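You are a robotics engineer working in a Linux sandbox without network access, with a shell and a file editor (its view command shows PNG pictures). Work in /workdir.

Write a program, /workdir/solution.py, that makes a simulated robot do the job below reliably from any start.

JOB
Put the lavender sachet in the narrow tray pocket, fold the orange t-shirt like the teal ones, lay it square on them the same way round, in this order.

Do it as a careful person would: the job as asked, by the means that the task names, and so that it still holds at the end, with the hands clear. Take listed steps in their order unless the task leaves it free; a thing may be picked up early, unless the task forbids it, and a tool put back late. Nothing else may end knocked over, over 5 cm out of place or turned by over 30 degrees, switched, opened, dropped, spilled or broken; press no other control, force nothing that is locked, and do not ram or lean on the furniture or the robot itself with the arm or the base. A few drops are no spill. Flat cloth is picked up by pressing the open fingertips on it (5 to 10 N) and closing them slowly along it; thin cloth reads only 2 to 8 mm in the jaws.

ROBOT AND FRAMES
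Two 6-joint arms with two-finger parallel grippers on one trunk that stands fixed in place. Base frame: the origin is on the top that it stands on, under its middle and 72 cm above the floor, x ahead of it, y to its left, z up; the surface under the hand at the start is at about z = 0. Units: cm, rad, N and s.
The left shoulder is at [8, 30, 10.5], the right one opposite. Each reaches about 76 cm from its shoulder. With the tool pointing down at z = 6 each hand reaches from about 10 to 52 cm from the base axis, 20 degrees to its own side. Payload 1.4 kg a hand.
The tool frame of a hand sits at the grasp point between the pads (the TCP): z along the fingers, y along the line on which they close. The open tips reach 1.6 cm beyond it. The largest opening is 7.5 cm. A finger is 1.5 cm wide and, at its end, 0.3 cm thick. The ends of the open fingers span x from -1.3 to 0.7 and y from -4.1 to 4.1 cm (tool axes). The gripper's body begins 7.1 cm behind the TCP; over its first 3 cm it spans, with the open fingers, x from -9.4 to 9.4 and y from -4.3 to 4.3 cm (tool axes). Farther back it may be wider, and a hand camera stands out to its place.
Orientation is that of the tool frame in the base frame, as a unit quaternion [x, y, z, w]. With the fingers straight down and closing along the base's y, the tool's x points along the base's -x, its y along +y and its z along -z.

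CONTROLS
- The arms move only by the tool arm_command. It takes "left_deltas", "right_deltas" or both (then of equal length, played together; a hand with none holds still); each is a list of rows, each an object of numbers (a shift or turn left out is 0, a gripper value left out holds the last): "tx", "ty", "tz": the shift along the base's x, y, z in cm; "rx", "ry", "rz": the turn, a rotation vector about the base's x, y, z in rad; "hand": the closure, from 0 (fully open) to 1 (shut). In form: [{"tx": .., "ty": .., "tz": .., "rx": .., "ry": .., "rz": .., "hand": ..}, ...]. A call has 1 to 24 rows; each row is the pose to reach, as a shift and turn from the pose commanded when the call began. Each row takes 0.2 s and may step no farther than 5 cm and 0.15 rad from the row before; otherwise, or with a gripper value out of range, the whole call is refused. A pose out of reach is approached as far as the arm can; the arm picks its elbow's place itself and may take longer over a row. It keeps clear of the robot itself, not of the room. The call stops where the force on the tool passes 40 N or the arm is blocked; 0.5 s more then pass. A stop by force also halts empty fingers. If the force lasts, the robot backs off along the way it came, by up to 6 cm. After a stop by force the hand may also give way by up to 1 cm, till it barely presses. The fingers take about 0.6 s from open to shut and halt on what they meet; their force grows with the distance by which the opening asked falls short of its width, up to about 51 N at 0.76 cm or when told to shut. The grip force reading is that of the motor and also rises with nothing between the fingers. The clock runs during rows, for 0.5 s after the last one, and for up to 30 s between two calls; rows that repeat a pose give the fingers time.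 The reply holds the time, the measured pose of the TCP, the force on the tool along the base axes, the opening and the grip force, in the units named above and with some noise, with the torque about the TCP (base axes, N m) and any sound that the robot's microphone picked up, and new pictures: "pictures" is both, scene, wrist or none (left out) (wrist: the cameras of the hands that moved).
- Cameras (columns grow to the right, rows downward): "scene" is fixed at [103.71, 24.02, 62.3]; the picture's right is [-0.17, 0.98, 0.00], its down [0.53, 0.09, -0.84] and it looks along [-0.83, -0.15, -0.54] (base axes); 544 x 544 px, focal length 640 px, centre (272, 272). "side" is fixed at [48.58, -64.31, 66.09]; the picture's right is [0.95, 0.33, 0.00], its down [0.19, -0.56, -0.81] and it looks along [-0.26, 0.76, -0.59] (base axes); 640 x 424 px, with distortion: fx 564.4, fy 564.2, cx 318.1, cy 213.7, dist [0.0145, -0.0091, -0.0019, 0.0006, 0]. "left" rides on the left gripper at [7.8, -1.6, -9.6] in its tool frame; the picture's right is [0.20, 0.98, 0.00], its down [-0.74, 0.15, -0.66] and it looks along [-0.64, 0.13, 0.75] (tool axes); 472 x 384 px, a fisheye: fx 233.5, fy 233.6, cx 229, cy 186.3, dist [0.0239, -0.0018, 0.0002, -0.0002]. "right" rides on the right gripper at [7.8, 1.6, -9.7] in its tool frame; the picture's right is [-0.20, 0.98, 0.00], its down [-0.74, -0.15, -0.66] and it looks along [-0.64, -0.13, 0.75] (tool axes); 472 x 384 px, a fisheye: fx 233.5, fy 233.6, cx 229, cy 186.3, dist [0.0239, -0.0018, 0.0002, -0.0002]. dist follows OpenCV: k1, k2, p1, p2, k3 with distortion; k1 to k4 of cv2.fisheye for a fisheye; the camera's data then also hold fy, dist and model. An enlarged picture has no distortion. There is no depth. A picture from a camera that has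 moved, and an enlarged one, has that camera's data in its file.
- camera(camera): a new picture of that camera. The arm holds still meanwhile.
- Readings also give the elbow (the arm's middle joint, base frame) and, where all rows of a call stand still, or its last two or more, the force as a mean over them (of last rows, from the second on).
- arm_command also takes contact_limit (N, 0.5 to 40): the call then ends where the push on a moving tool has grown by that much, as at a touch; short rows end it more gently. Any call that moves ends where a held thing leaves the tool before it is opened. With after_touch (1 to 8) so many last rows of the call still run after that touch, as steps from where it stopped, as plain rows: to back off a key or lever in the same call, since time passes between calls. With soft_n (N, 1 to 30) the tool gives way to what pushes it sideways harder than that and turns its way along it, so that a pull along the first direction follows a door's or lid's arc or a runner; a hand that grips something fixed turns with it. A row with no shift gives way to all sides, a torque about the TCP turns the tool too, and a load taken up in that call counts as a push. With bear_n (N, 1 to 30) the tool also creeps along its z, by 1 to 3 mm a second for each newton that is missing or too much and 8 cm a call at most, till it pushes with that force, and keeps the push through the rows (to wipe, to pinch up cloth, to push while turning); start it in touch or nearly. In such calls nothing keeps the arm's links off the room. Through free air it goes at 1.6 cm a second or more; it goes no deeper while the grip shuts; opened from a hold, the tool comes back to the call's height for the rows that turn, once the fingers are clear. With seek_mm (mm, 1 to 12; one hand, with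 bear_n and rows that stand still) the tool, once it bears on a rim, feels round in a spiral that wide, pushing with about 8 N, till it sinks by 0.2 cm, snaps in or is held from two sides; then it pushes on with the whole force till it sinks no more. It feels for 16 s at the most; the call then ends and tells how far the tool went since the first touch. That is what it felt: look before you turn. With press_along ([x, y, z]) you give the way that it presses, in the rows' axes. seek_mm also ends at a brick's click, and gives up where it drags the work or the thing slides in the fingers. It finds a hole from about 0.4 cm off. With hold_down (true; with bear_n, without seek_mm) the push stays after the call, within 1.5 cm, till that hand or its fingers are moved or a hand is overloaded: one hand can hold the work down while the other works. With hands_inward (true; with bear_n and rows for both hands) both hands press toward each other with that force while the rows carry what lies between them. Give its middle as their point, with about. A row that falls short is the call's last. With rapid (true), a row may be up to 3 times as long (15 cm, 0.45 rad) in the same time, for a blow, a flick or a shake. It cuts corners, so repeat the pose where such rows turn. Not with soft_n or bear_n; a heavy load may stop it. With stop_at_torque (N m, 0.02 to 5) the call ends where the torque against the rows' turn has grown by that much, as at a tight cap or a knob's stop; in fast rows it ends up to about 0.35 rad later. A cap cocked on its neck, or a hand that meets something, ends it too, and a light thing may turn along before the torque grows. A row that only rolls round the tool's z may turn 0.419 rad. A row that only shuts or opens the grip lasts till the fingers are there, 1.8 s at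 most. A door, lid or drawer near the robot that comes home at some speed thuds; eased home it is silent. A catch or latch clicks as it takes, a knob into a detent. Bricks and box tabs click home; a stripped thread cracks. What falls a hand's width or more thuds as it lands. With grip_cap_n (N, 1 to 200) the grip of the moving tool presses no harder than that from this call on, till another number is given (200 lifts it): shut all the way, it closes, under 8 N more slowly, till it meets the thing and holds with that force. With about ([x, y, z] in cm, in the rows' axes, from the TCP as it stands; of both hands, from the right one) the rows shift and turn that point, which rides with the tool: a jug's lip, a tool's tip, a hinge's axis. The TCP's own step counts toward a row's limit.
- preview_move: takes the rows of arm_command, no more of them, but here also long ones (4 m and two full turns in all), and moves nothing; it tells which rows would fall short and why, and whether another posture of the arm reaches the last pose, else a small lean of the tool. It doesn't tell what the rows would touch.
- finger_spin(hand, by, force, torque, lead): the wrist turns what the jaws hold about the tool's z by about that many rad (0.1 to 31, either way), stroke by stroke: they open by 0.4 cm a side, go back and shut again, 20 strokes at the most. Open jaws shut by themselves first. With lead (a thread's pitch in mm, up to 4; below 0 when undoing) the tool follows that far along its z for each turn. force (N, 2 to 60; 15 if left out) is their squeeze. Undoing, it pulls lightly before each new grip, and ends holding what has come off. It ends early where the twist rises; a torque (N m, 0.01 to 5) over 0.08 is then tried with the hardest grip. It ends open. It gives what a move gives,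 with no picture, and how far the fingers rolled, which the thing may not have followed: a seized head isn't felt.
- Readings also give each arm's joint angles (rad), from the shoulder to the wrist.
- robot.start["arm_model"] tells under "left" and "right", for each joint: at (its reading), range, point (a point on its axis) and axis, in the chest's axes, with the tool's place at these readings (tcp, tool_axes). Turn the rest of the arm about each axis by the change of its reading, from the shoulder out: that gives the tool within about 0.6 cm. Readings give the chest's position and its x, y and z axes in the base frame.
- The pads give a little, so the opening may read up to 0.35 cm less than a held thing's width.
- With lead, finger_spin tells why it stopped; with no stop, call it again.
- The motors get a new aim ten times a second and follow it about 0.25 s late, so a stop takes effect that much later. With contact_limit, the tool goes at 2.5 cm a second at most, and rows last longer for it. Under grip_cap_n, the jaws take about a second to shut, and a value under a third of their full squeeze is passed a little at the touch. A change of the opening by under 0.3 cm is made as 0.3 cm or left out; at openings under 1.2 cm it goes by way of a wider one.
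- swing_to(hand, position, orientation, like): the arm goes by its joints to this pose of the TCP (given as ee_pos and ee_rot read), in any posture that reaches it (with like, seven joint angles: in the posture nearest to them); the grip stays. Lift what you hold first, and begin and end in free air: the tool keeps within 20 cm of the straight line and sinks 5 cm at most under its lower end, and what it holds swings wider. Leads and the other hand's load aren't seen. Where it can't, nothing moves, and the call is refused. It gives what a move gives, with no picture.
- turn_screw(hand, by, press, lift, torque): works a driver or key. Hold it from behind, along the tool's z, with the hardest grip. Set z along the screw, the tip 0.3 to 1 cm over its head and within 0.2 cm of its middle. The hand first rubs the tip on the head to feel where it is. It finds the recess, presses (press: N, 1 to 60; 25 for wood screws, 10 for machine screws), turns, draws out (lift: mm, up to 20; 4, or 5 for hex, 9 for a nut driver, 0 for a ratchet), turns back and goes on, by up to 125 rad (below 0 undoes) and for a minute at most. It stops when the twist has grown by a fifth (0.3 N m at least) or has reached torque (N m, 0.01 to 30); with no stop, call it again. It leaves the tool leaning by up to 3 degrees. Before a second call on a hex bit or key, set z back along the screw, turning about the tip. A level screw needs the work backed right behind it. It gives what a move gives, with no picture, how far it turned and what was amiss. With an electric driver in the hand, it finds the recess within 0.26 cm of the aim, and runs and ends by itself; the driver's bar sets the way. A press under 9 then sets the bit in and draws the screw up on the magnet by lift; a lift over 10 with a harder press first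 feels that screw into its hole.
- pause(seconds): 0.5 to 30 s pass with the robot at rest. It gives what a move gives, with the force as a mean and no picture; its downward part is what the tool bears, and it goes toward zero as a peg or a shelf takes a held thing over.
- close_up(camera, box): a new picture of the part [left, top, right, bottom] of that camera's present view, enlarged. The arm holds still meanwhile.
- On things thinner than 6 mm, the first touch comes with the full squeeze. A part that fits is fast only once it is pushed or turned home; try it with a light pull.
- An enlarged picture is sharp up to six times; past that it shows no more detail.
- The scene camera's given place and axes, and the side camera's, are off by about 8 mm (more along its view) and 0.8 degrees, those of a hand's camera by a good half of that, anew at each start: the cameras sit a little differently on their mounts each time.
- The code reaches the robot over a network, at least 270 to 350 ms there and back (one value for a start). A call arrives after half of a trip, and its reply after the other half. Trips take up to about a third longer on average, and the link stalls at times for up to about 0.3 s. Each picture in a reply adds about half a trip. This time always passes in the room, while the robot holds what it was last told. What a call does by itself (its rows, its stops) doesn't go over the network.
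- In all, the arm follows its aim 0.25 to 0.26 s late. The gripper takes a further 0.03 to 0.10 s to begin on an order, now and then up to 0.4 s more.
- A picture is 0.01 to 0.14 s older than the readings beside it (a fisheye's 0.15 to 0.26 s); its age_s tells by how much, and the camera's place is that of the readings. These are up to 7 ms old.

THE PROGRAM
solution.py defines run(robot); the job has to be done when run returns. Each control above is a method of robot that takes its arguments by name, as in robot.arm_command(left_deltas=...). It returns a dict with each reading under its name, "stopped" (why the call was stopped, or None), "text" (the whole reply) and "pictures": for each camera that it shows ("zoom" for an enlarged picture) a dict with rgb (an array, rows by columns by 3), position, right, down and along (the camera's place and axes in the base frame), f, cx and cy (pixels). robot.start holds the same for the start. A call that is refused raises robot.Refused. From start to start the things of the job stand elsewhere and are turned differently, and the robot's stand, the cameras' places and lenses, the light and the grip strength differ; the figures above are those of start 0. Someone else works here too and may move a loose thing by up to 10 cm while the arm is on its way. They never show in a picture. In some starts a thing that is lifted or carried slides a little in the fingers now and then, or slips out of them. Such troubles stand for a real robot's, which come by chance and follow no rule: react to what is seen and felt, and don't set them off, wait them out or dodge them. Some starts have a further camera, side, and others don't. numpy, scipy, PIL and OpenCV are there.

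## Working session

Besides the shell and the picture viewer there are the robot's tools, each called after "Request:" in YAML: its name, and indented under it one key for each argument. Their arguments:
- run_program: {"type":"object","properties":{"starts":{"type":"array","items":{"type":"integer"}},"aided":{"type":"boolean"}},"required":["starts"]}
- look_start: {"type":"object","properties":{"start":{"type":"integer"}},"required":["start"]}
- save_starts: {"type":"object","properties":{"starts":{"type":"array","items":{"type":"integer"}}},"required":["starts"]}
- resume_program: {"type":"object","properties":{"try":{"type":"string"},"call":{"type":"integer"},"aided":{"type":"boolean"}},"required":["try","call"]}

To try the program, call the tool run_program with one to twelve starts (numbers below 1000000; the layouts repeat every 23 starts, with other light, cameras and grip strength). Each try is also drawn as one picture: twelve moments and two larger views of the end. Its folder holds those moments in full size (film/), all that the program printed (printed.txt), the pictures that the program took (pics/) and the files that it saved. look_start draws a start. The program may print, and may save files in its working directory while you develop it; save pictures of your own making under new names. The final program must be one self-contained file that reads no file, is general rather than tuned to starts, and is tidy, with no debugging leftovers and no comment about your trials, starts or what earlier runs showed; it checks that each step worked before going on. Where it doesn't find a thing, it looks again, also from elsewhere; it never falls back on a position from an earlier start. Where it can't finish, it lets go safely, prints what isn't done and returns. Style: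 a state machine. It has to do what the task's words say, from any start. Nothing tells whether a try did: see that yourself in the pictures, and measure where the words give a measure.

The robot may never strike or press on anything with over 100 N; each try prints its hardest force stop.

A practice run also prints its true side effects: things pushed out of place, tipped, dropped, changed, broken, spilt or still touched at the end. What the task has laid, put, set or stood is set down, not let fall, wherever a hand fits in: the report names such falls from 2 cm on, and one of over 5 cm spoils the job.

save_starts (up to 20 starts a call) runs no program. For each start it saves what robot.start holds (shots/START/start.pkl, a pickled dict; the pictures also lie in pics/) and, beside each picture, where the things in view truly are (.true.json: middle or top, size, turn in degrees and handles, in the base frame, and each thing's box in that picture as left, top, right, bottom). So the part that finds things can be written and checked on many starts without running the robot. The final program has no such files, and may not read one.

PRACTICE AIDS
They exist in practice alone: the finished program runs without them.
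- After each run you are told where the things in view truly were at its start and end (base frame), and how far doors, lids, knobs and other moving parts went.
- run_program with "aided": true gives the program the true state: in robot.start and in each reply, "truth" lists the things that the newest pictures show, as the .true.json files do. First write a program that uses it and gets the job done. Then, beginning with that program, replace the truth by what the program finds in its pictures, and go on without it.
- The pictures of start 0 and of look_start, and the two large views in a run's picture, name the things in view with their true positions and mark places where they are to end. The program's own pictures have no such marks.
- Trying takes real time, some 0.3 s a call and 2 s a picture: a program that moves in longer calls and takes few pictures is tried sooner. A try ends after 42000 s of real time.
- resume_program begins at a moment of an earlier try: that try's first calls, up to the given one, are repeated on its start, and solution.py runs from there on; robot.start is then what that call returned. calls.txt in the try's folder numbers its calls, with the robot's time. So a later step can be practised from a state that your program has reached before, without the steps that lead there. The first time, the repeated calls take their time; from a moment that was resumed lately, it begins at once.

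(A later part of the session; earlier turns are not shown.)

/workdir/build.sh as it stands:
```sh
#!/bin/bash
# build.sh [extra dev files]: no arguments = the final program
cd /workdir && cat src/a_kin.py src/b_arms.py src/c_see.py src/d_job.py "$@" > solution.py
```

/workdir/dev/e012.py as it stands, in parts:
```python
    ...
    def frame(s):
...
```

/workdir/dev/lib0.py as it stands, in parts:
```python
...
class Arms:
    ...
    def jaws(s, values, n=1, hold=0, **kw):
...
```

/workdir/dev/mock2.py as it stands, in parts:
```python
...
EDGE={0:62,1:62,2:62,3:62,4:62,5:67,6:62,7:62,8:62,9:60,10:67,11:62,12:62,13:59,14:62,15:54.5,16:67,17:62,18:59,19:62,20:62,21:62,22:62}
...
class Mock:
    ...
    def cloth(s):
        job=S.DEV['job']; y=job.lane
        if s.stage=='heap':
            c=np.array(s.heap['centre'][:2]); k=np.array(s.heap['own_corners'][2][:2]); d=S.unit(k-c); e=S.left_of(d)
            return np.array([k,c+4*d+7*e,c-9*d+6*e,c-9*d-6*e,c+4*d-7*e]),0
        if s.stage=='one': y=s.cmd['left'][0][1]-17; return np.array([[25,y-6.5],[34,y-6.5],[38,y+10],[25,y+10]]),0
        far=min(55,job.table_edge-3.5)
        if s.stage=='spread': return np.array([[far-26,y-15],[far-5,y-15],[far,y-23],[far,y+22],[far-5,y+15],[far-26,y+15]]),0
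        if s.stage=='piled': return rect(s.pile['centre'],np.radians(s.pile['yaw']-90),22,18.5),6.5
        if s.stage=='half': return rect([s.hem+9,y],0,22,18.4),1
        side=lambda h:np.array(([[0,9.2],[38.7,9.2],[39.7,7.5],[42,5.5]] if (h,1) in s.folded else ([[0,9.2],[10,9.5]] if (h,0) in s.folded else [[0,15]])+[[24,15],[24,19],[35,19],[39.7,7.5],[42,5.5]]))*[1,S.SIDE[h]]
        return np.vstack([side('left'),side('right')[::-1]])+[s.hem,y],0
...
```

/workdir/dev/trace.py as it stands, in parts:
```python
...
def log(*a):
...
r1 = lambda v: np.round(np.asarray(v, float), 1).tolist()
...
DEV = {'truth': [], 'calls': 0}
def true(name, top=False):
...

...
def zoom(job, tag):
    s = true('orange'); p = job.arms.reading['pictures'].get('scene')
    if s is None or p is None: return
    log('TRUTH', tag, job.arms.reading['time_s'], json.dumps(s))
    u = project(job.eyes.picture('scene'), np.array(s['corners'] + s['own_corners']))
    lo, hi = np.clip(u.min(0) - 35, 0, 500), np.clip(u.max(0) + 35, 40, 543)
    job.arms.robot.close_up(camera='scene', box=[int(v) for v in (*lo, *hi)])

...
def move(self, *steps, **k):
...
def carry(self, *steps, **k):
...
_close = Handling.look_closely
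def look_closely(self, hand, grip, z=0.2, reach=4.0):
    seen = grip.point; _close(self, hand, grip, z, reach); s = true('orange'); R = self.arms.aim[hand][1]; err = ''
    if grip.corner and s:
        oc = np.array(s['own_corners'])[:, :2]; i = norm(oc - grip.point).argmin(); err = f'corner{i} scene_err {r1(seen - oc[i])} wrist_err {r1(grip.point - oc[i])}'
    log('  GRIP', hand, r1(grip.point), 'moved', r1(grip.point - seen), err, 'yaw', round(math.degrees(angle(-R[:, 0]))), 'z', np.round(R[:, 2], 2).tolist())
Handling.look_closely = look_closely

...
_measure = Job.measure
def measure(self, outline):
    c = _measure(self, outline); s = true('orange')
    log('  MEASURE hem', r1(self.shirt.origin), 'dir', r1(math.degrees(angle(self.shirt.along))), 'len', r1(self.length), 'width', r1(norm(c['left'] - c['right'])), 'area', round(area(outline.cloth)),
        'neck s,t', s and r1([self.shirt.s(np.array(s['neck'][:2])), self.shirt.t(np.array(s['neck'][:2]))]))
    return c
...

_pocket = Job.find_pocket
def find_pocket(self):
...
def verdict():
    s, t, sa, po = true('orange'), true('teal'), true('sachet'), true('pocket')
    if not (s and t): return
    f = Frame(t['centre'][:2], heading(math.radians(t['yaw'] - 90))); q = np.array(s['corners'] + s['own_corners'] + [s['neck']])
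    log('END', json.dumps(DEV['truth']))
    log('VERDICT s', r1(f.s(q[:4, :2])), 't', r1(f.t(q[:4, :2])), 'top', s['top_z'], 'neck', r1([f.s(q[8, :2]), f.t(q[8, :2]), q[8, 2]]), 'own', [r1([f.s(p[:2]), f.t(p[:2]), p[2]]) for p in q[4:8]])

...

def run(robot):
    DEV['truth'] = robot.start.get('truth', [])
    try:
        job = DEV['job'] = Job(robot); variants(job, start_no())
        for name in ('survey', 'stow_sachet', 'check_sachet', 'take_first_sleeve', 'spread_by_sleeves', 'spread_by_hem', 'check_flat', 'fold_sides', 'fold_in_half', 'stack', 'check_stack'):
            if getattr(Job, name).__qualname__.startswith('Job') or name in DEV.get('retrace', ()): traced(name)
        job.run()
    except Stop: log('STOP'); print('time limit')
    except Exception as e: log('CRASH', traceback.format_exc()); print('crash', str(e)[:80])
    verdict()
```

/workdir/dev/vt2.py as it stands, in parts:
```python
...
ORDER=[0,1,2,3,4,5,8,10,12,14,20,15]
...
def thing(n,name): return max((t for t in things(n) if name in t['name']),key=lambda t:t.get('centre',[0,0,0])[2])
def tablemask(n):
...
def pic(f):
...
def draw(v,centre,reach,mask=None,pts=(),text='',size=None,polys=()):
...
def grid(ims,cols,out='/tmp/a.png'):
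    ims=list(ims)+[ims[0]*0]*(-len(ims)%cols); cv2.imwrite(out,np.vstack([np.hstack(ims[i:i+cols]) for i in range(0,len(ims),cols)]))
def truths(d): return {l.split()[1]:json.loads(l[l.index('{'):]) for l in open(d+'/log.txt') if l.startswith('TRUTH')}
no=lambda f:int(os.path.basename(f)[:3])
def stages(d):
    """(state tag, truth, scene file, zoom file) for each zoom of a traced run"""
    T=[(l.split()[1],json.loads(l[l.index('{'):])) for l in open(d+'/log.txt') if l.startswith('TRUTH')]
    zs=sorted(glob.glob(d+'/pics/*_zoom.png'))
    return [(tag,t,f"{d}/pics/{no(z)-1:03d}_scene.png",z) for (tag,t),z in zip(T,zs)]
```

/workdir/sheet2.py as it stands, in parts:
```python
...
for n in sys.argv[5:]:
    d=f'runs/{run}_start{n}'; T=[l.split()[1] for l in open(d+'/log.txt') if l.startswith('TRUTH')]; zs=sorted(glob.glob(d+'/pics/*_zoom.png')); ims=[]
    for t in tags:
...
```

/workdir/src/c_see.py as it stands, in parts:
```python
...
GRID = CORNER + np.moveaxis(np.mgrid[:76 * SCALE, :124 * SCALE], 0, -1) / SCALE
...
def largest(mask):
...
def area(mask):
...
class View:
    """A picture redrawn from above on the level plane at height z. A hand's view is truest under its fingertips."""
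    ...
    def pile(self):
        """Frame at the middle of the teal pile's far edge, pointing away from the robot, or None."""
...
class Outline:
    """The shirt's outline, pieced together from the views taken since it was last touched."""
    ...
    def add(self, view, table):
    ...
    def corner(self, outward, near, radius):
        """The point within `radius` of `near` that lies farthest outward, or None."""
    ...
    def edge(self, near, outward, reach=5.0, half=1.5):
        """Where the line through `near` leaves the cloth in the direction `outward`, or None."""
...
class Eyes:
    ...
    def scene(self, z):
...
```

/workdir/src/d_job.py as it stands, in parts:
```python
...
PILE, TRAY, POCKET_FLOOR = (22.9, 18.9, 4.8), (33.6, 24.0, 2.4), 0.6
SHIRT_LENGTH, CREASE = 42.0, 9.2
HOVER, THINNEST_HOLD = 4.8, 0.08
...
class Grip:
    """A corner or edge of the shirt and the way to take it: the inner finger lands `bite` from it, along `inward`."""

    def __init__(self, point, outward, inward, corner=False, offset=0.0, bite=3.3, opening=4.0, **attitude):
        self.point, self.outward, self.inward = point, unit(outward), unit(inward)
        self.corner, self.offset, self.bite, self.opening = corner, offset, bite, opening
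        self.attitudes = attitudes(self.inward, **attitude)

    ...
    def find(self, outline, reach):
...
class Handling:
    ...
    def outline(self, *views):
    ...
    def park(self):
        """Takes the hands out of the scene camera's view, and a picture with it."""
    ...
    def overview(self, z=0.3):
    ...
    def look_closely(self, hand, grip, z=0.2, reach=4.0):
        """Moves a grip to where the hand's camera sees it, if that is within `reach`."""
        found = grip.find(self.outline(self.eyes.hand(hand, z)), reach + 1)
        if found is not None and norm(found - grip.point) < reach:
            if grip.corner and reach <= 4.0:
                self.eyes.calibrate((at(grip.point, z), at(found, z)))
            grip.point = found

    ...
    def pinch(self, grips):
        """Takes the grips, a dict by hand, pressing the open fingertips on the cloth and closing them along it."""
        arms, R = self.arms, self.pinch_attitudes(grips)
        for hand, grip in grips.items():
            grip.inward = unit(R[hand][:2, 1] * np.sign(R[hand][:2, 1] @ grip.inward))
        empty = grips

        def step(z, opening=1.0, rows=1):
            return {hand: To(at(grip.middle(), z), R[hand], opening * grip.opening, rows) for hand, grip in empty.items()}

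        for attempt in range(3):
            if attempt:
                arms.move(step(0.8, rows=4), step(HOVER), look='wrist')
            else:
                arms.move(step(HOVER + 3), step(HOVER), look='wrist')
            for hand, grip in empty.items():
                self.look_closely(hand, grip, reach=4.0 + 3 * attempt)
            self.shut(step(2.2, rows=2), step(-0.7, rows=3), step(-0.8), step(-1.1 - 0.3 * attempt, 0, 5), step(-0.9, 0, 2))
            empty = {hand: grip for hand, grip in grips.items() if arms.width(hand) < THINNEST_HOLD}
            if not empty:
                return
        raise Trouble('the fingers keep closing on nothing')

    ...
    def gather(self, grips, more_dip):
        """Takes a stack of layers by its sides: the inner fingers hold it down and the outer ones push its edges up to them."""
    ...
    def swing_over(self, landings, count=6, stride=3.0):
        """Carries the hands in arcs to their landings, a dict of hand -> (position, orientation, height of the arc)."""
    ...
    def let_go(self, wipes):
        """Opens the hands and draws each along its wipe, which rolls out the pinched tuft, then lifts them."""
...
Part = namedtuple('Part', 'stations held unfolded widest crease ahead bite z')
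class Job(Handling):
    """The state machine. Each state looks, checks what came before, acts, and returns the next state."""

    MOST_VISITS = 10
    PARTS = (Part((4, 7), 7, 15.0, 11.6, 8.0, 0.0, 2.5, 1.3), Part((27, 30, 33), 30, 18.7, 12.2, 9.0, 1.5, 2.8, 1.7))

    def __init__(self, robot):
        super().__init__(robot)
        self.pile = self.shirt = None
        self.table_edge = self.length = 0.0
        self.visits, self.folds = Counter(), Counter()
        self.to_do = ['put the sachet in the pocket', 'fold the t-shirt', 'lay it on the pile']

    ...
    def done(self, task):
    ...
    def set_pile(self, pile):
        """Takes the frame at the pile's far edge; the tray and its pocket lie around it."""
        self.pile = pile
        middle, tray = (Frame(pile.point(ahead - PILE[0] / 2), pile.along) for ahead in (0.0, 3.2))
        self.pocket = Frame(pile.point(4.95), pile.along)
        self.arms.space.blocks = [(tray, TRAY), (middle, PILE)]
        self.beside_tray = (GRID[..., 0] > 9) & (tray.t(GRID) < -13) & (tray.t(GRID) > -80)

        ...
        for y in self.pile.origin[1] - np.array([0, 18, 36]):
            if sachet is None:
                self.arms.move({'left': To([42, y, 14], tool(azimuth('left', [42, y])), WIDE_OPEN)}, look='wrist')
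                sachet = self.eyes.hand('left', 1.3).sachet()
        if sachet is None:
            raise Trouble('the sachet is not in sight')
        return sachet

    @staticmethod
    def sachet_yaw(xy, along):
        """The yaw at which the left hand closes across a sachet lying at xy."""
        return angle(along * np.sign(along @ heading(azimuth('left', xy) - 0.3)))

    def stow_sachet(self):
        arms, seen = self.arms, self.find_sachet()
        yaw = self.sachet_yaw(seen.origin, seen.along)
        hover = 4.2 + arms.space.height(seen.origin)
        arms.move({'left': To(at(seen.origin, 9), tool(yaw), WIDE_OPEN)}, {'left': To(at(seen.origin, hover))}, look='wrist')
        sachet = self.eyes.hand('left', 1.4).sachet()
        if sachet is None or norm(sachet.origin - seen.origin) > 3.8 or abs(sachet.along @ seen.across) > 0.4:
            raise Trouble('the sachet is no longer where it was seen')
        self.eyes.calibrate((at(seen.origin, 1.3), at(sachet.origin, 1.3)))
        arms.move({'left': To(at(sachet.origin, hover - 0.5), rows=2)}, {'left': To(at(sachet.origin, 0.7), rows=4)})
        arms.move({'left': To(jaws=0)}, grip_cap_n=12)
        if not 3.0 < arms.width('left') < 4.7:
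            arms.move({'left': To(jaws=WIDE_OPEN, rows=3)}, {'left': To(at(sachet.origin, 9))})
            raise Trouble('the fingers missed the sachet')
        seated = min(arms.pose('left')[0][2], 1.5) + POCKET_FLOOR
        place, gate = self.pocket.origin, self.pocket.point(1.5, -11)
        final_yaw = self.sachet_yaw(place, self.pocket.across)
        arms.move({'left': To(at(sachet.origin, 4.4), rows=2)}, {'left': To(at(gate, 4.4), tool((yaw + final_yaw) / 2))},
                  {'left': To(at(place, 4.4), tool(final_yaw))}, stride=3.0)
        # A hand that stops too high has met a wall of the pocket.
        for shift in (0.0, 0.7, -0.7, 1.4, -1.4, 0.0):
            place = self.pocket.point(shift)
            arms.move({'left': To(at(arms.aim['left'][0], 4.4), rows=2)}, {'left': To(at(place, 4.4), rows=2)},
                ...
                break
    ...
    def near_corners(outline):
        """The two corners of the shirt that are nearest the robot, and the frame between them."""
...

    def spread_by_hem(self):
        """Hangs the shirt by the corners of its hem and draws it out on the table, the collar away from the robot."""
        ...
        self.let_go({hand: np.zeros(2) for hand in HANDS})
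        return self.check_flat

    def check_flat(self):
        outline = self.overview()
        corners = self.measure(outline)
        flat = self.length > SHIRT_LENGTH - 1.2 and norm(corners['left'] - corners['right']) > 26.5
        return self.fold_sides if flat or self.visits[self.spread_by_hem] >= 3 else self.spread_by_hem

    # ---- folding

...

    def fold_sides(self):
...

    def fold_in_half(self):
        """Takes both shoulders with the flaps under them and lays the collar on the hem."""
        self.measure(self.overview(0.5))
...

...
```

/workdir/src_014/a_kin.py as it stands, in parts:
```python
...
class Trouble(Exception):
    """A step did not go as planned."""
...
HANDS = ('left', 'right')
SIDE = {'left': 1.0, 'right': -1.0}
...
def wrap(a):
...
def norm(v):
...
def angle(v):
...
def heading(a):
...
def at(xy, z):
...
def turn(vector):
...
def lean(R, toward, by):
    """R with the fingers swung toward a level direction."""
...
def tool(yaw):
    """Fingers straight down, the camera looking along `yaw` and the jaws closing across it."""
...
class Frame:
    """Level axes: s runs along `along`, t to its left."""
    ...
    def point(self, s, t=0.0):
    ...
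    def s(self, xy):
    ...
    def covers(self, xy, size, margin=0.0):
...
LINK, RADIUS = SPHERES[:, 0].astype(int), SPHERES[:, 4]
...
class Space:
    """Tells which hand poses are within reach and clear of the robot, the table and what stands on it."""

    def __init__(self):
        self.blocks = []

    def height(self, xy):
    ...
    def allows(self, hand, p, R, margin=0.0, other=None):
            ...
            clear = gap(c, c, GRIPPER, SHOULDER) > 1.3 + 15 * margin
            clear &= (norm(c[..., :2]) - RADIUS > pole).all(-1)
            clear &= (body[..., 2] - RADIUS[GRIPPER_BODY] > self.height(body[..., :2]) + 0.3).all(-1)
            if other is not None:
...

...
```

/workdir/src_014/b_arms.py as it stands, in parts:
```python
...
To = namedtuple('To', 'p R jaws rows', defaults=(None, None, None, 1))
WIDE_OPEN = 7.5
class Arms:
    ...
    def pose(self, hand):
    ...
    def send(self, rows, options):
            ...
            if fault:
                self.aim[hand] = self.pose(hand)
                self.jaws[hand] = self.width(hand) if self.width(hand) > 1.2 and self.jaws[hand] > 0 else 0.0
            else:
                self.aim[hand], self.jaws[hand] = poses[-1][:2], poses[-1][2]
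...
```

```bash
cd /workdir; cat > /tmp/meas.py <<'EOF'
exec(open('/workdir/dev/vt2.py').read())
exec(open('/workdir/src/d_job.py').read())
def collar(outline, frame):
    far = frame.s(GRID[largest(outline.cloth)]).max()
    return {hand: outline.corner(frame.along, frame.point(far - 1, SIDE[hand] * 5.5), 4.5) for hand in HANDS}
ims=[]
for run in ('014','015'):
  for n in ORDER:
    d=f'runs/{run}_start{n}'
    if not os.path.exists(d+'/log.txt'): continue
    for tag,t,f,z in stages(d):
        if tag!='check_flat': continue
        v=View(pic(f),0.3); o=Outline(); o.add(v,tablemask(n))
        try: _,frame=Job.near_corners(o)
        except Trouble as e: print(run,n,e); continue
        pairs=[[o.edge(frame.point(s,SIDE[h]*15),SIDE[h]*frame.across,6) for h in HANDS] for s in np.arange(6,21,3.5)]
        pairs=np.array([p for p in pairs if p[0] is not None and p[1] is not None])
        if len(pairs)<2: print(run,n,'few'); continue
        mid=pairs.mean(1); slope=np.polyfit(frame.s(mid),frame.t(mid),1)[0]
        body=Frame(mid.mean(0),frame.along+slope*frame.across); c=collar(o,body)
        if any(p is None for p in c.values()): print(run,n,'no collar'); continue
        neck=(c['left']+c['right'])/2; axis=Frame(body.origin,neck-body.origin); hem=o.edge(axis.point(axis.s(frame.origin)),-axis.along,half=6)
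        S=Frame(hem,axis.along); tn=np.array(t['neck'][:2]); th=np.mean(t['own_corners'][:2],0)[:2]
        sh=[o.edge(S.point(38,k*11),S.along,6) for k in(1,-1)]
        print(run,n,no(f),'len %.1f'%S.s(neck),'collar %.1f ds %.1f'%(norm(c['left']-c['right']),S.s(c['left'])-S.s(c['right'])),'skew %.1f hemdir %.1f'%(body.t(neck),math.degrees(wrap(angle(frame.along)-angle(S.along)))),'w',np.round(norm(pairs[:,0]-pairs[:,1]),1),'shoulder',[p is not None and round(float(S.s(p)),1) for p in sh],'area',round(area(o.cloth)),'true neck t-hem t %.1f'%(S.t(tn)-S.t(th)))
        ims.append(draw(v,S.point(21),26,o.cloth,[(c['left'],(0,255,0)),(c['right'],(0,255,0)),(tn,(0,0,255)),(hem,(255,0,255))],f'{run} {n}:{no(f)}',235))
grid(ims,8)
EOF
python /tmp/meas.py
```

```text
014 1 35 len 43.6 collar 8.1 ds 1.7 skew 1.2 hemdir -0.3 w [32.4 32.3 32.7 33.1 33.3] shoulder [41.4, 40.7] area 1455 true neck t-hem t -2.3
014 3 35 len 42.8 collar 9.4 ds 0.5 skew 0.0 hemdir -0.3 w [31.2 31.2 31.2 31.4 31.4] shoulder [39.8, 39.8] area 1358 true neck t-hem t -0.4
014 4 36 len 39.7 collar 8.4 ds 1.6 skew 1.3 hemdir -4.5 w [30.4 30.4 30.8 30.8 31.2] shoulder [38.2, 37.8] area 1252 true neck t-hem t -0.8
014 5 35 len 42.6 collar 8.7 ds 0.2 skew 0.3 hemdir 0.2 w [31.3 31.3 31.2 31.  31. ] shoulder [40.0, 39.8] area 1358 true neck t-hem t -0.4
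014 8 37 len 44.0 collar 9.5 ds 0.0 skew -0.1 hemdir -0.1 w [32.8 32.6 32.4 32.4 32.7] shoulder [41.0, 40.6] area 1449 true neck t-hem t 1.2
014 10 35 len 44.8 collar 10.1 ds 0.2 skew 0.4 hemdir -2.3 w [32.2 32.  32.  32.2 32.3] shoulder [41.6, 41.9] area 1465 true neck t-hem t 0.2
014 12 35 len 44.0 collar 10.0 ds 0.0 skew -0.6 hemdir 0.1 w [32.4 32.6 32.3 32.4 32.5] shoulder [41.3, 41.3] area 1451 true neck t-hem t 1.3
014 14 37 len 43.7 collar 10.8 ds 0.6 skew -0.5 hemdir -2.0 w [31.6 31.7 31.5 31.5 31.8] shoulder [41.0, 40.5] area 1407 true neck t-hem t -0.0
014 20 35 len 43.5 collar 10.4 ds 0.3 skew -0.7 hemdir 1.2 w [30.9 31.  31.1 31.  31.2] shoulder [40.6, 40.4] area 1368 true neck t-hem t 0.9
014 15 39 len 43.4 collar 9.2 ds 0.6 skew 1.4 hemdir -2.0 w [29.8 30.4 30.5 31.8 31.8] shoulder [40.7, 39.8] area 1339 true neck t-hem t -1.4
015 0 40 len 42.9 collar 10.2 ds 0.7 skew 0.6 hemdir -1.2 w [30.6 30.6 30.6 30.6 30.8] shoulder [40.1, 40.0] area 1348 true neck t-hem t -0.9
015 1 40 len 41.8 collar 7.6 ds -2.2 skew 0.5 hemdir -3.7 w [32.2 32.4 32.4 32.6 33.1] shoulder [40.4, 40.6] area 1410 true neck t-hem t 0.6
015 2 41 len 42.8 collar 10.1 ds 0.3 skew 0.1 hemdir 2.0 w [31.8 31.4 31.7 31.9 32. ] shoulder [40.6, 40.1] area 1393 true neck t-hem t 0.0
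015 3 39 len 42.0 collar 10.3 ds -0.0 skew 0.3 hemdir -1.9 w [29.9 30.4 30.6 31.  31.4] shoulder [38.8, 39.4] area 1307 true neck t-hem t -0.7
015 4 40 len 41.3 collar 9.2 ds -0.2 skew 0.5 hemdir -2.1 w [30.9 31.  31.  31.  31.2] shoulder [38.5, 38.6] area 1297 true neck t-hem t 0.1
015 5 41 len 42.8 collar 10.0 ds 0.4 skew -0.6 hemdir -2.1 w [29.9 30.6 30.7 30.6 31. ] shoulder [40.0, 39.5] area 1330 true neck t-hem t -0.1
015 8 40 len 44.3 collar 10.2 ds 0.1 skew -0.4 hemdir -1.3 w [32.4 32.4 32.2 32.2 32.8] shoulder [41.3, 41.0] area 1450 true neck t-hem t 1.8
015 10 39 len 44.0 collar 10.1 ds 0.4 skew -1.1 hemdir -0.7 w [31.5 31.9 31.4 31.8 31.8] shoulder [40.8, 40.7] area 1413 true neck t-hem t 0.7
015 12 40 len 42.0 collar 8.9 ds 0.2 skew 0.6 hemdir -2.3 w [32.6 32.  32.2 32.4 32.4] shoulder [40.4, 40.3] area 1403 true neck t-hem t 0.2
015 15 49 len 41.1 collar 7.7 ds -0.0 skew -0.9 hemdir -0.0 w [32.5 30.7 30.8 32.3 32.2] shoulder [39.7, 39.0] area 1300 true neck t-hem t -0.9
```

View /tmp/a.png

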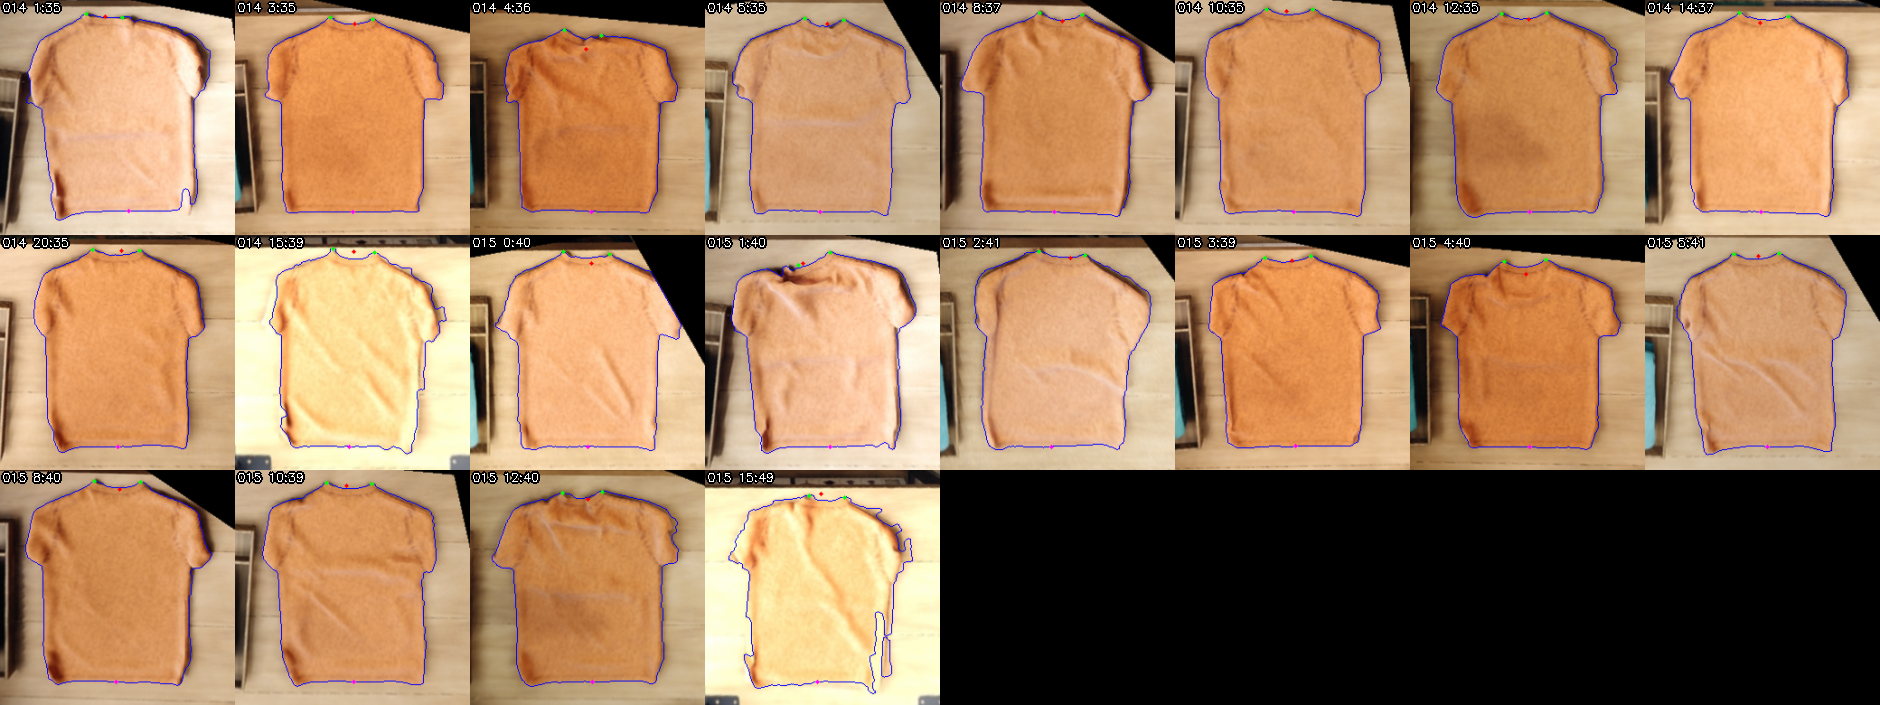

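```bash
cd /workdir; rm -rf src_015; cp -r src src_015; python - <<'EOF'
import re
def sub(f,a,b,n=1):
    s=open(f).read(); assert s.count(a)>=1,(f,a); open(f,'w').write(s.replace(a,b,n))
A,B,C,D=(f'src/{x}.py' for x in('a_kin','b_arms','c_see','d_job'))
sub(A,"        self.blocks = []\n","        self.blocks, self.wall = [], np.inf\n")
sub(A,"            clear &= (norm(c[..., :2]) - RADIUS > pole).all(-1)\n","            clear &= ((norm(c[..., :2]) - RADIUS > pole) & (c[..., 1] + RADIUS < self.wall)).all(-1)\n")
sub(A,"clear of the robot, the table and what stands on it.","clear of the robot, the table, what stands on it and a wall beside it.")
sub(B,"""                self.aim[hand] = self.pose(hand)
                self.jaws[hand] = self.width(hand) if self.width(hand) > 1.2 and self.jaws[hand] > 0 else 0.0
""","""                gripping = self.jaws[hand] == poses[-1][2] == 0 or self.width(hand) < 1.2
                self.aim[hand], self.jaws[hand] = self.pose(hand), 0.0 if gripping else self.width(hand)
""")
sub(D,"""corner=False, offset=0.0, bite=3.3, opening=4.0, **attitude):""","""corner=False, offset=0.0, bite=3.3, opening=4.0, doubt=4.0, **attitude):""")
sub(D,"""self.corner, self.offset, self.bite, self.opening = corner, offset, bite, opening""","""self.corner, self.offset, self.bite, self.opening, self.doubt = corner, offset, bite, opening, doubt""")
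sub(D,"""    def look_closely(self, hand, grip, z=0.2, reach=4.0):
        \"\"\"Moves a grip to where the hand's camera sees it, if that is within `reach`.\"\"\"
        found = grip.find(self.outline(self.eyes.hand(hand, z)), reach + 1)
        if found is not None and norm(found - grip.point) < reach:
            if grip.corner and reach <= 4.0:
""","""    def look_closely(self, hand, grip, z=0.2, farther=0.0):
        \"\"\"Moves a grip to where the hand's camera sees it, if that is within its doubt or `farther` beyond.\"\"\"
        reach = grip.doubt + farther
        found = grip.find(self.outline(self.eyes.hand(hand, z)), reach + 2)
        if found is not None and norm(found - grip.point) < reach:
            if grip.corner and not farther:
""")
sub(D,"grip.find(self.outline(self.eyes.hand(hand, z)), reach + 2)","grip.find(self.outline(self.eyes.hand(hand, z)), reach + 1)")
sub(D,"self.look_closely(hand, grip, reach=4.0 + 3 * attempt)","self.look_closely(hand, grip, farther=3.0 * attempt)")
sub(D,"""        self.arms.space.blocks = [(tray, TRAY), (middle, PILE)]
""","""        self.arms.space.blocks, self.arms.space.wall = [(tray, TRAY), (middle, PILE)], tray.origin[1] + 26
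        self.over_pile = middle.covers(GRID, PILE, 5.0)
""")
s=open(D).read()
i=s.index("    def measure(self, outline):"); j=s.index("    def spread_by_hem(self):")
s=s[:i]+'''    @staticmethod
    def collar_points(outline, frame):
        """The two points of the collar, which reach farthest along the frame."""
        far = frame.s(GRID[largest(outline.cloth)]).max()
        points = {hand: outline.corner(frame.along, frame.point(far - 1, SIDE[hand] * COLLAR), 4.5) for hand in HANDS}
        if any(point is None for point in points.values()):
            raise Trouble("the collar doesn't show")
        return points

    def measure(self, outline):
        """Sets the spread shirt's frame, from the middle of its hem toward its collar, and tells whether it lies flat."""
        _, hem = self.near_corners(outline)
        sides = [[outline.edge(hem.point(s, SIDE[hand] * 15), SIDE[hand] * hem.across, 6) for hand in HANDS] for s in range(6, 21, 3)]
        sides = np.array([pair for pair in sides if all(edge is not None for edge in pair)])
        if len(sides) < 2:
            raise Trouble("the shirt's sides don't show")
        waist, width = sides.mean((0, 1)), np.median(norm(sides[:, 0] - sides[:, 1]))
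        collar = self.collar_points(outline, Frame(waist, hem.along))
        neck, spread = (collar['left'] + collar['right']) / 2, collar['left'] - collar['right']
        axis = Frame(waist, neck - waist)
        middle = axis.point(axis.s(hem.origin))
        edge = outline.edge(middle, -axis.along, half=6)
        self.shirt = Frame(middle if edge is None else edge, axis.along)
        return width > 28.5 and self.shirt.s(neck) > 1.32 * width and spread @ axis.across > 8.6 and abs(spread @ axis.along) < 1.5

'''+s[j:]
i=s.index("    def check_flat(self):"); j=s.index("    # ---- folding")
s=s[:i]+'''    def check_flat(self):
        flat = self.measure(self.overview())
        return self.fold_sides if flat or self.visits[self.spread_by_hem] >= 4 else self.spread_by_hem

'''+s[j:]
i=s.index("    def fold_in_half(self):"); j=s.index("def run(robot):")
s=s[:i]+'''    LANDING, HELD, INNER, RELEASE, LEAN = 1.8, 4.5, 4.0, 2.4, 0.1

    def fold_in_half(self):
        """Takes both shoulders with the flaps under them and lays the collar just beyond the hem."""
        shirt = self.shirt
        collar = self.collar_points(self.overview(0.5), shirt)
        neck = (collar['left'] + collar['right']) / 2
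        grips = {}
        for hand in HANDS:
            outward = SIDE[hand] * shirt.across
            grips[hand] = Grip(neck + 7.4 * outward - 1.1 * shirt.along, shirt.along, -shirt.along - 0.42 * outward, offset=0.8 * outward,
                               bite=4.0, opening=4.8, doubt=1.5, tilt=0.5, turned=[SIDE[hand]])
        self.pinch(grips)
        landings = {hand: shirt.point(self.LANDING, shirt.t(grip.middle()) - shirt.t(neck)) for hand, grip in grips.items()}
        self.swing_over({hand: (at(landings[hand], 3.0), self.arms.aim[hand][1], 10.5) for hand in HANDS}, count=8, stride=3.5)
        self.let_go({hand: -2.5 * shirt.along for hand in HANDS})
        return self.check_fold

    @staticmethod
    def extents(frame, points):
        """The near, far, right and left bounds of points in a frame."""
        return (*np.percentile(frame.s(points), [0.5, 99]), *np.percentile(frame.t(points), [0.7, 99.3]))

    def check_fold(self):
        self.packet = GRID[largest(self.overview(1.7).cloth)]
        near, far, right, left = self.extents(self.shirt, self.packet)
        if far - near > 30:
            return self.fold_in_half
        self.done('fold')
        return self.stack

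    # ---- onto the pile

    def stack(self):
        """Lifts the folded shirt by the sides of its open end and lays it on the pile, the fold first."""
        arms, shirt, held = self.arms, self.shirt, self.HELD
        near, far, right, left = self.extents(shirt, self.packet)
        sides = self.extents(shirt, self.packet[abs(shirt.s(self.packet) - held) < 1.5])[:1:-1]
        bite = np.clip((sides[0] - sides[1]) / 2 - self.INNER, 4.0, 6.1)
        grips = {hand: Grip(shirt.point(held, t), SIDE[hand] * shirt.across, -SIDE[hand] * shirt.across, bite=bite, opening=bite + 1.4,
                            doubt=2.0, dip=0.2, turned=[SIDE[hand]], firm=2.0) for hand, t in zip(HANDS, sides)}
        self.gather(grips, 0.25)
        start = Frame((grips['left'].point + grips['right'].point) / 2, shirt.along)
        end = Frame(self.pile.point(held - 0.4 - (near + far + PILE[0]) / 2, (sum(sides) - left - right) / 2), self.pile.along)
        half_span = norm(grips['left'].point - grips['right'].point) / 2 - bite + 1.1
        hang, top = far - held, PILE[2]
        R_start = {hand: lean(arms.aim[hand][1], grip.inward, self.LEAN) for hand, grip in grips.items()}
        R_end = {hand: turn([0, 0, angle(end.along) - angle(start.along)]) @ R for hand, R in R_start.items()}

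        def step(frame, s, z, rows=1):
            R = R_start if frame is start else R_end
            return {hand: To(at(frame.point(s, SIDE[hand] * half_span), z), R[hand], rows=rows) for hand in HANDS}

        self.carry(step(start, 0.7, 4, 3), step(start, 0.3 * hang, 0.65 * hang), stride=3.0)
        self.carry(step(start, hang - 5, top + hang + 1.5), step(end, hang - 5, top + hang + 1.5),
                   step(end, hang - 5, top + hang, 3), stride=3.2, look='scene')
        self.carry(step(end, hang - 6, top + 0.72 * hang), step(end, 3, top + 5.5),
                   step(end, 0, top + self.RELEASE + 0.3), step(end, 0, top + self.RELEASE, 2), stride=2.2, look='scene')

        def withdrawn(out, up, rows):
            return {hand: To(arms.aim[hand][0] + at(SIDE[hand] * out * end.across, up), None, 3.0, rows) for hand in HANDS}

        arms.move(withdrawn(1.5, 0.6, 4), withdrawn(bite + 0.5, 0.6, 4), withdrawn(bite + 1.5, 8, 2))
        return self.check_stack

    def check_stack(self):
        self.park()
        cloth = self.eyes.scene(PILE[2] + 1.5).shirt(self.table | self.over_pile)
        if cloth is None:
            raise Trouble('the shirt is not in sight')
        self.errors = np.array(self.extents(self.pile, GRID[cloth])) - [-PILE[0], 0, -PILE[1] / 2, PILE[1] / 2]
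        if abs(self.errors).max() < 2.5:
            self.done('pile')
        return None


'''+s[j:]
s=s.replace("SHIRT_LENGTH, CREASE = 42.0, 9.2","SHIRT_LENGTH, COLLAR = 42.0, 5.3")
s=s.replace("Part((4, 7), 7, 15.0, 11.6, 8.0, 0.0, 2.5, 1.3), Part((27, 30, 33), 30, 18.7, 12.2, 9.0, 1.5, 2.8, 1.7)","Part((4, 7), 7, 15.0, 12.0, 8.2, 0.0, 2.5, 1.3), Part((27, 30, 33), 30, 18.7, 12.6, 8.8, 1.5, 2.8, 1.7)")
s=s.replace("self.table_edge = self.length = 0.0","self.table_edge = 0.0")
open(D,'w').write(s)

T='dev/trace.py'
s=open(T).read()
s=s.replace("def look_closely(self, hand, grip, z=0.2, reach=4.0):\n    seen = grip.point; _close(self, hand, grip, z, reach);","def look_closely(self, hand, grip, z=0.2, farther=0.0):\n    seen = grip.point; _close(self, hand, grip, z, farther);")
s=s.replace("""'len', r1(self.length), 'width', r1(norm(c['left'] - c['right'])), 'area'""","""'flat', c, 'area'""")
s=s.replace("'fold_in_half', 'stack'","'fold_in_half', 'check_fold', 'stack'")
s=s.replace("_pocket = Job.find_pocket","""_extents = Job.extents
def extents(frame, points):
    v = _extents(frame, points); log('  extents', r1(v)); return v
Job.extents = staticmethod(extents)

_collar = Job.collar_points
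def collar_points(outline, frame):
    v = _collar(outline, frame); log('  collar', [r1([frame.s(p), frame.t(p)]) for p in v.values()]); return v
Job.collar_points = staticmethod(collar_points)

_pocket = Job.find_pocket""")
s=s.replace("""    log('END', json.dumps(DEV['truth']))""","""    log('END', json.dumps(DEV['truth'])); t0 = DEV['teal0']
    log('TEAL moved', r1(np.array(t['centre']) - t0['centre']), t['yaw'] - t0['yaw'], 'errors', r1(getattr(DEV['job'], 'errors', [])))""")
s=s.replace("""    DEV['truth'] = robot.start.get('truth', [])
""","""    DEV['truth'] = robot.start.get('truth', []); DEV['teal0'] = true('teal')
""")
open(T,'w').write(s)
EOF
cat > dev/v016.py <<'EOF'

ORDER = [6, 7, 9, 11, 13, 14, 16, 17, 18, 19, 21, 22]
def variants(job, n):
    v = ORDER.index(n) if n in ORDER else n
    job.LANDING = (1.8, 2.8)[v % 2]
    job.HELD, job.INNER = ((4.5, 4.0), (4.0, 4.6), (5.0, 3.6))[v % 3]
    job.RELEASE, job.LEAN = ((2.4, 0.1), (1.9, 0.0))[v // 2 % 2]
    log('VARIANT', job.LANDING, job.HELD, job.INNER, job.RELEASE, job.LEAN)

_check_stack = Job.check_stack
def check_stack(self):
    _check_stack(self)
    self.arms.move({'left': To(at(self.pile.point(-10), 15), tool(angle(self.pile.along) - 1.3), WIDE_OPEN)}, look='wrist')
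Job.check_stack = check_stack
DEV['retrace'] = ('check_stack',)
LIMIT = 290
EOF
sed -i 's/return rect(\[s.hem+9,y\],0,22,18.4),1/return rect([s.hem+7.5,y],0,22,19.4),1/' dev/mock2.py
./build.sh dev/trace.py dev/v016.py; OMP_NUM_THREADS=1 python dev/mock2.py 2>&1 | cut -c1-330
```

```text
0 sim 257 cpu 8 piled {} Done.
1 sim 256 cpu 10 piled {} Done.
2 sim 260 cpu 7 piled {} Done.
3 sim 196 cpu 7 piled {} Done.
4 sim 195 cpu 7 piled {} Done.
5 sim 259 cpu 10 piled {} Done.
6 sim 257 cpu 9 piled {} Done.
7 sim 259 cpu 10 piled {} Done.
8 sim 258 cpu 10 piled {} Done.
9 sim 262 cpu 10 piled {} Done.
10 sim 259 cpu 10 piled {} Done.
11 sim 258 cpu 11 piled {} Done.
12 sim 259 cpu 10 piled {} Done.
13 sim 89 cpu 4 flat {} check_flat: the collar doesn't show | Not done: fold the t-shirt; lay it on the pile
14 sim 256 cpu 10 piled {} Done.
15 sim 264 cpu 10 piled {} Done.
16 sim 260 cpu 10 piled {} Done.
17 sim 259 cpu 11 piled {} Done.
18 sim 256 cpu 10 piled {} Done.
19 sim 256 cpu 10 piled {} Done.
20 sim 258 cpu 9 piled {} Done.
21 sim 261 cpu 10 piled {} Done.
22 sim 259 cpu 10 piled {} Done.
```

```bash
cd /workdir; sed -i 's/\[39.7,7.5\],\[42,5.5\]\]/[40.7,7.5],[42.5,5.3],[41.5,1]]/g' dev/mock2.py; cat > /tmp/cov.py <<'EOF'
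exec(open('/workdir/dev/vt2.py').read())
ims=[]
for n in range(23):
    v=View(pic(f'shots/{n}/pics/000_scene.png'),0); t=thing(n,'teal'); f=Frame(t['centre'][:2],heading(math.radians(t['yaw']-90)))
    lane=np.clip(f.point(3.45)[1]-34,-17,3); near=min(22,EDGE[n]-42)-1.2
    half=np.array([[0,15],[24,15],[24,19],[35,19],[40.7,7.5],[42.8,5.3],[41.8,1]]); P=np.vstack([half,half[::-1]*[1,-1]])+[near,lane]
    ims.append(draw(v,[38,lane+8],36,None,[],f'{n} lane {lane:.0f}',235,[(P,(255,0,0))]))
grid(ims,8)
EOF
python /tmp/cov.py
```

```text
(no output)
```

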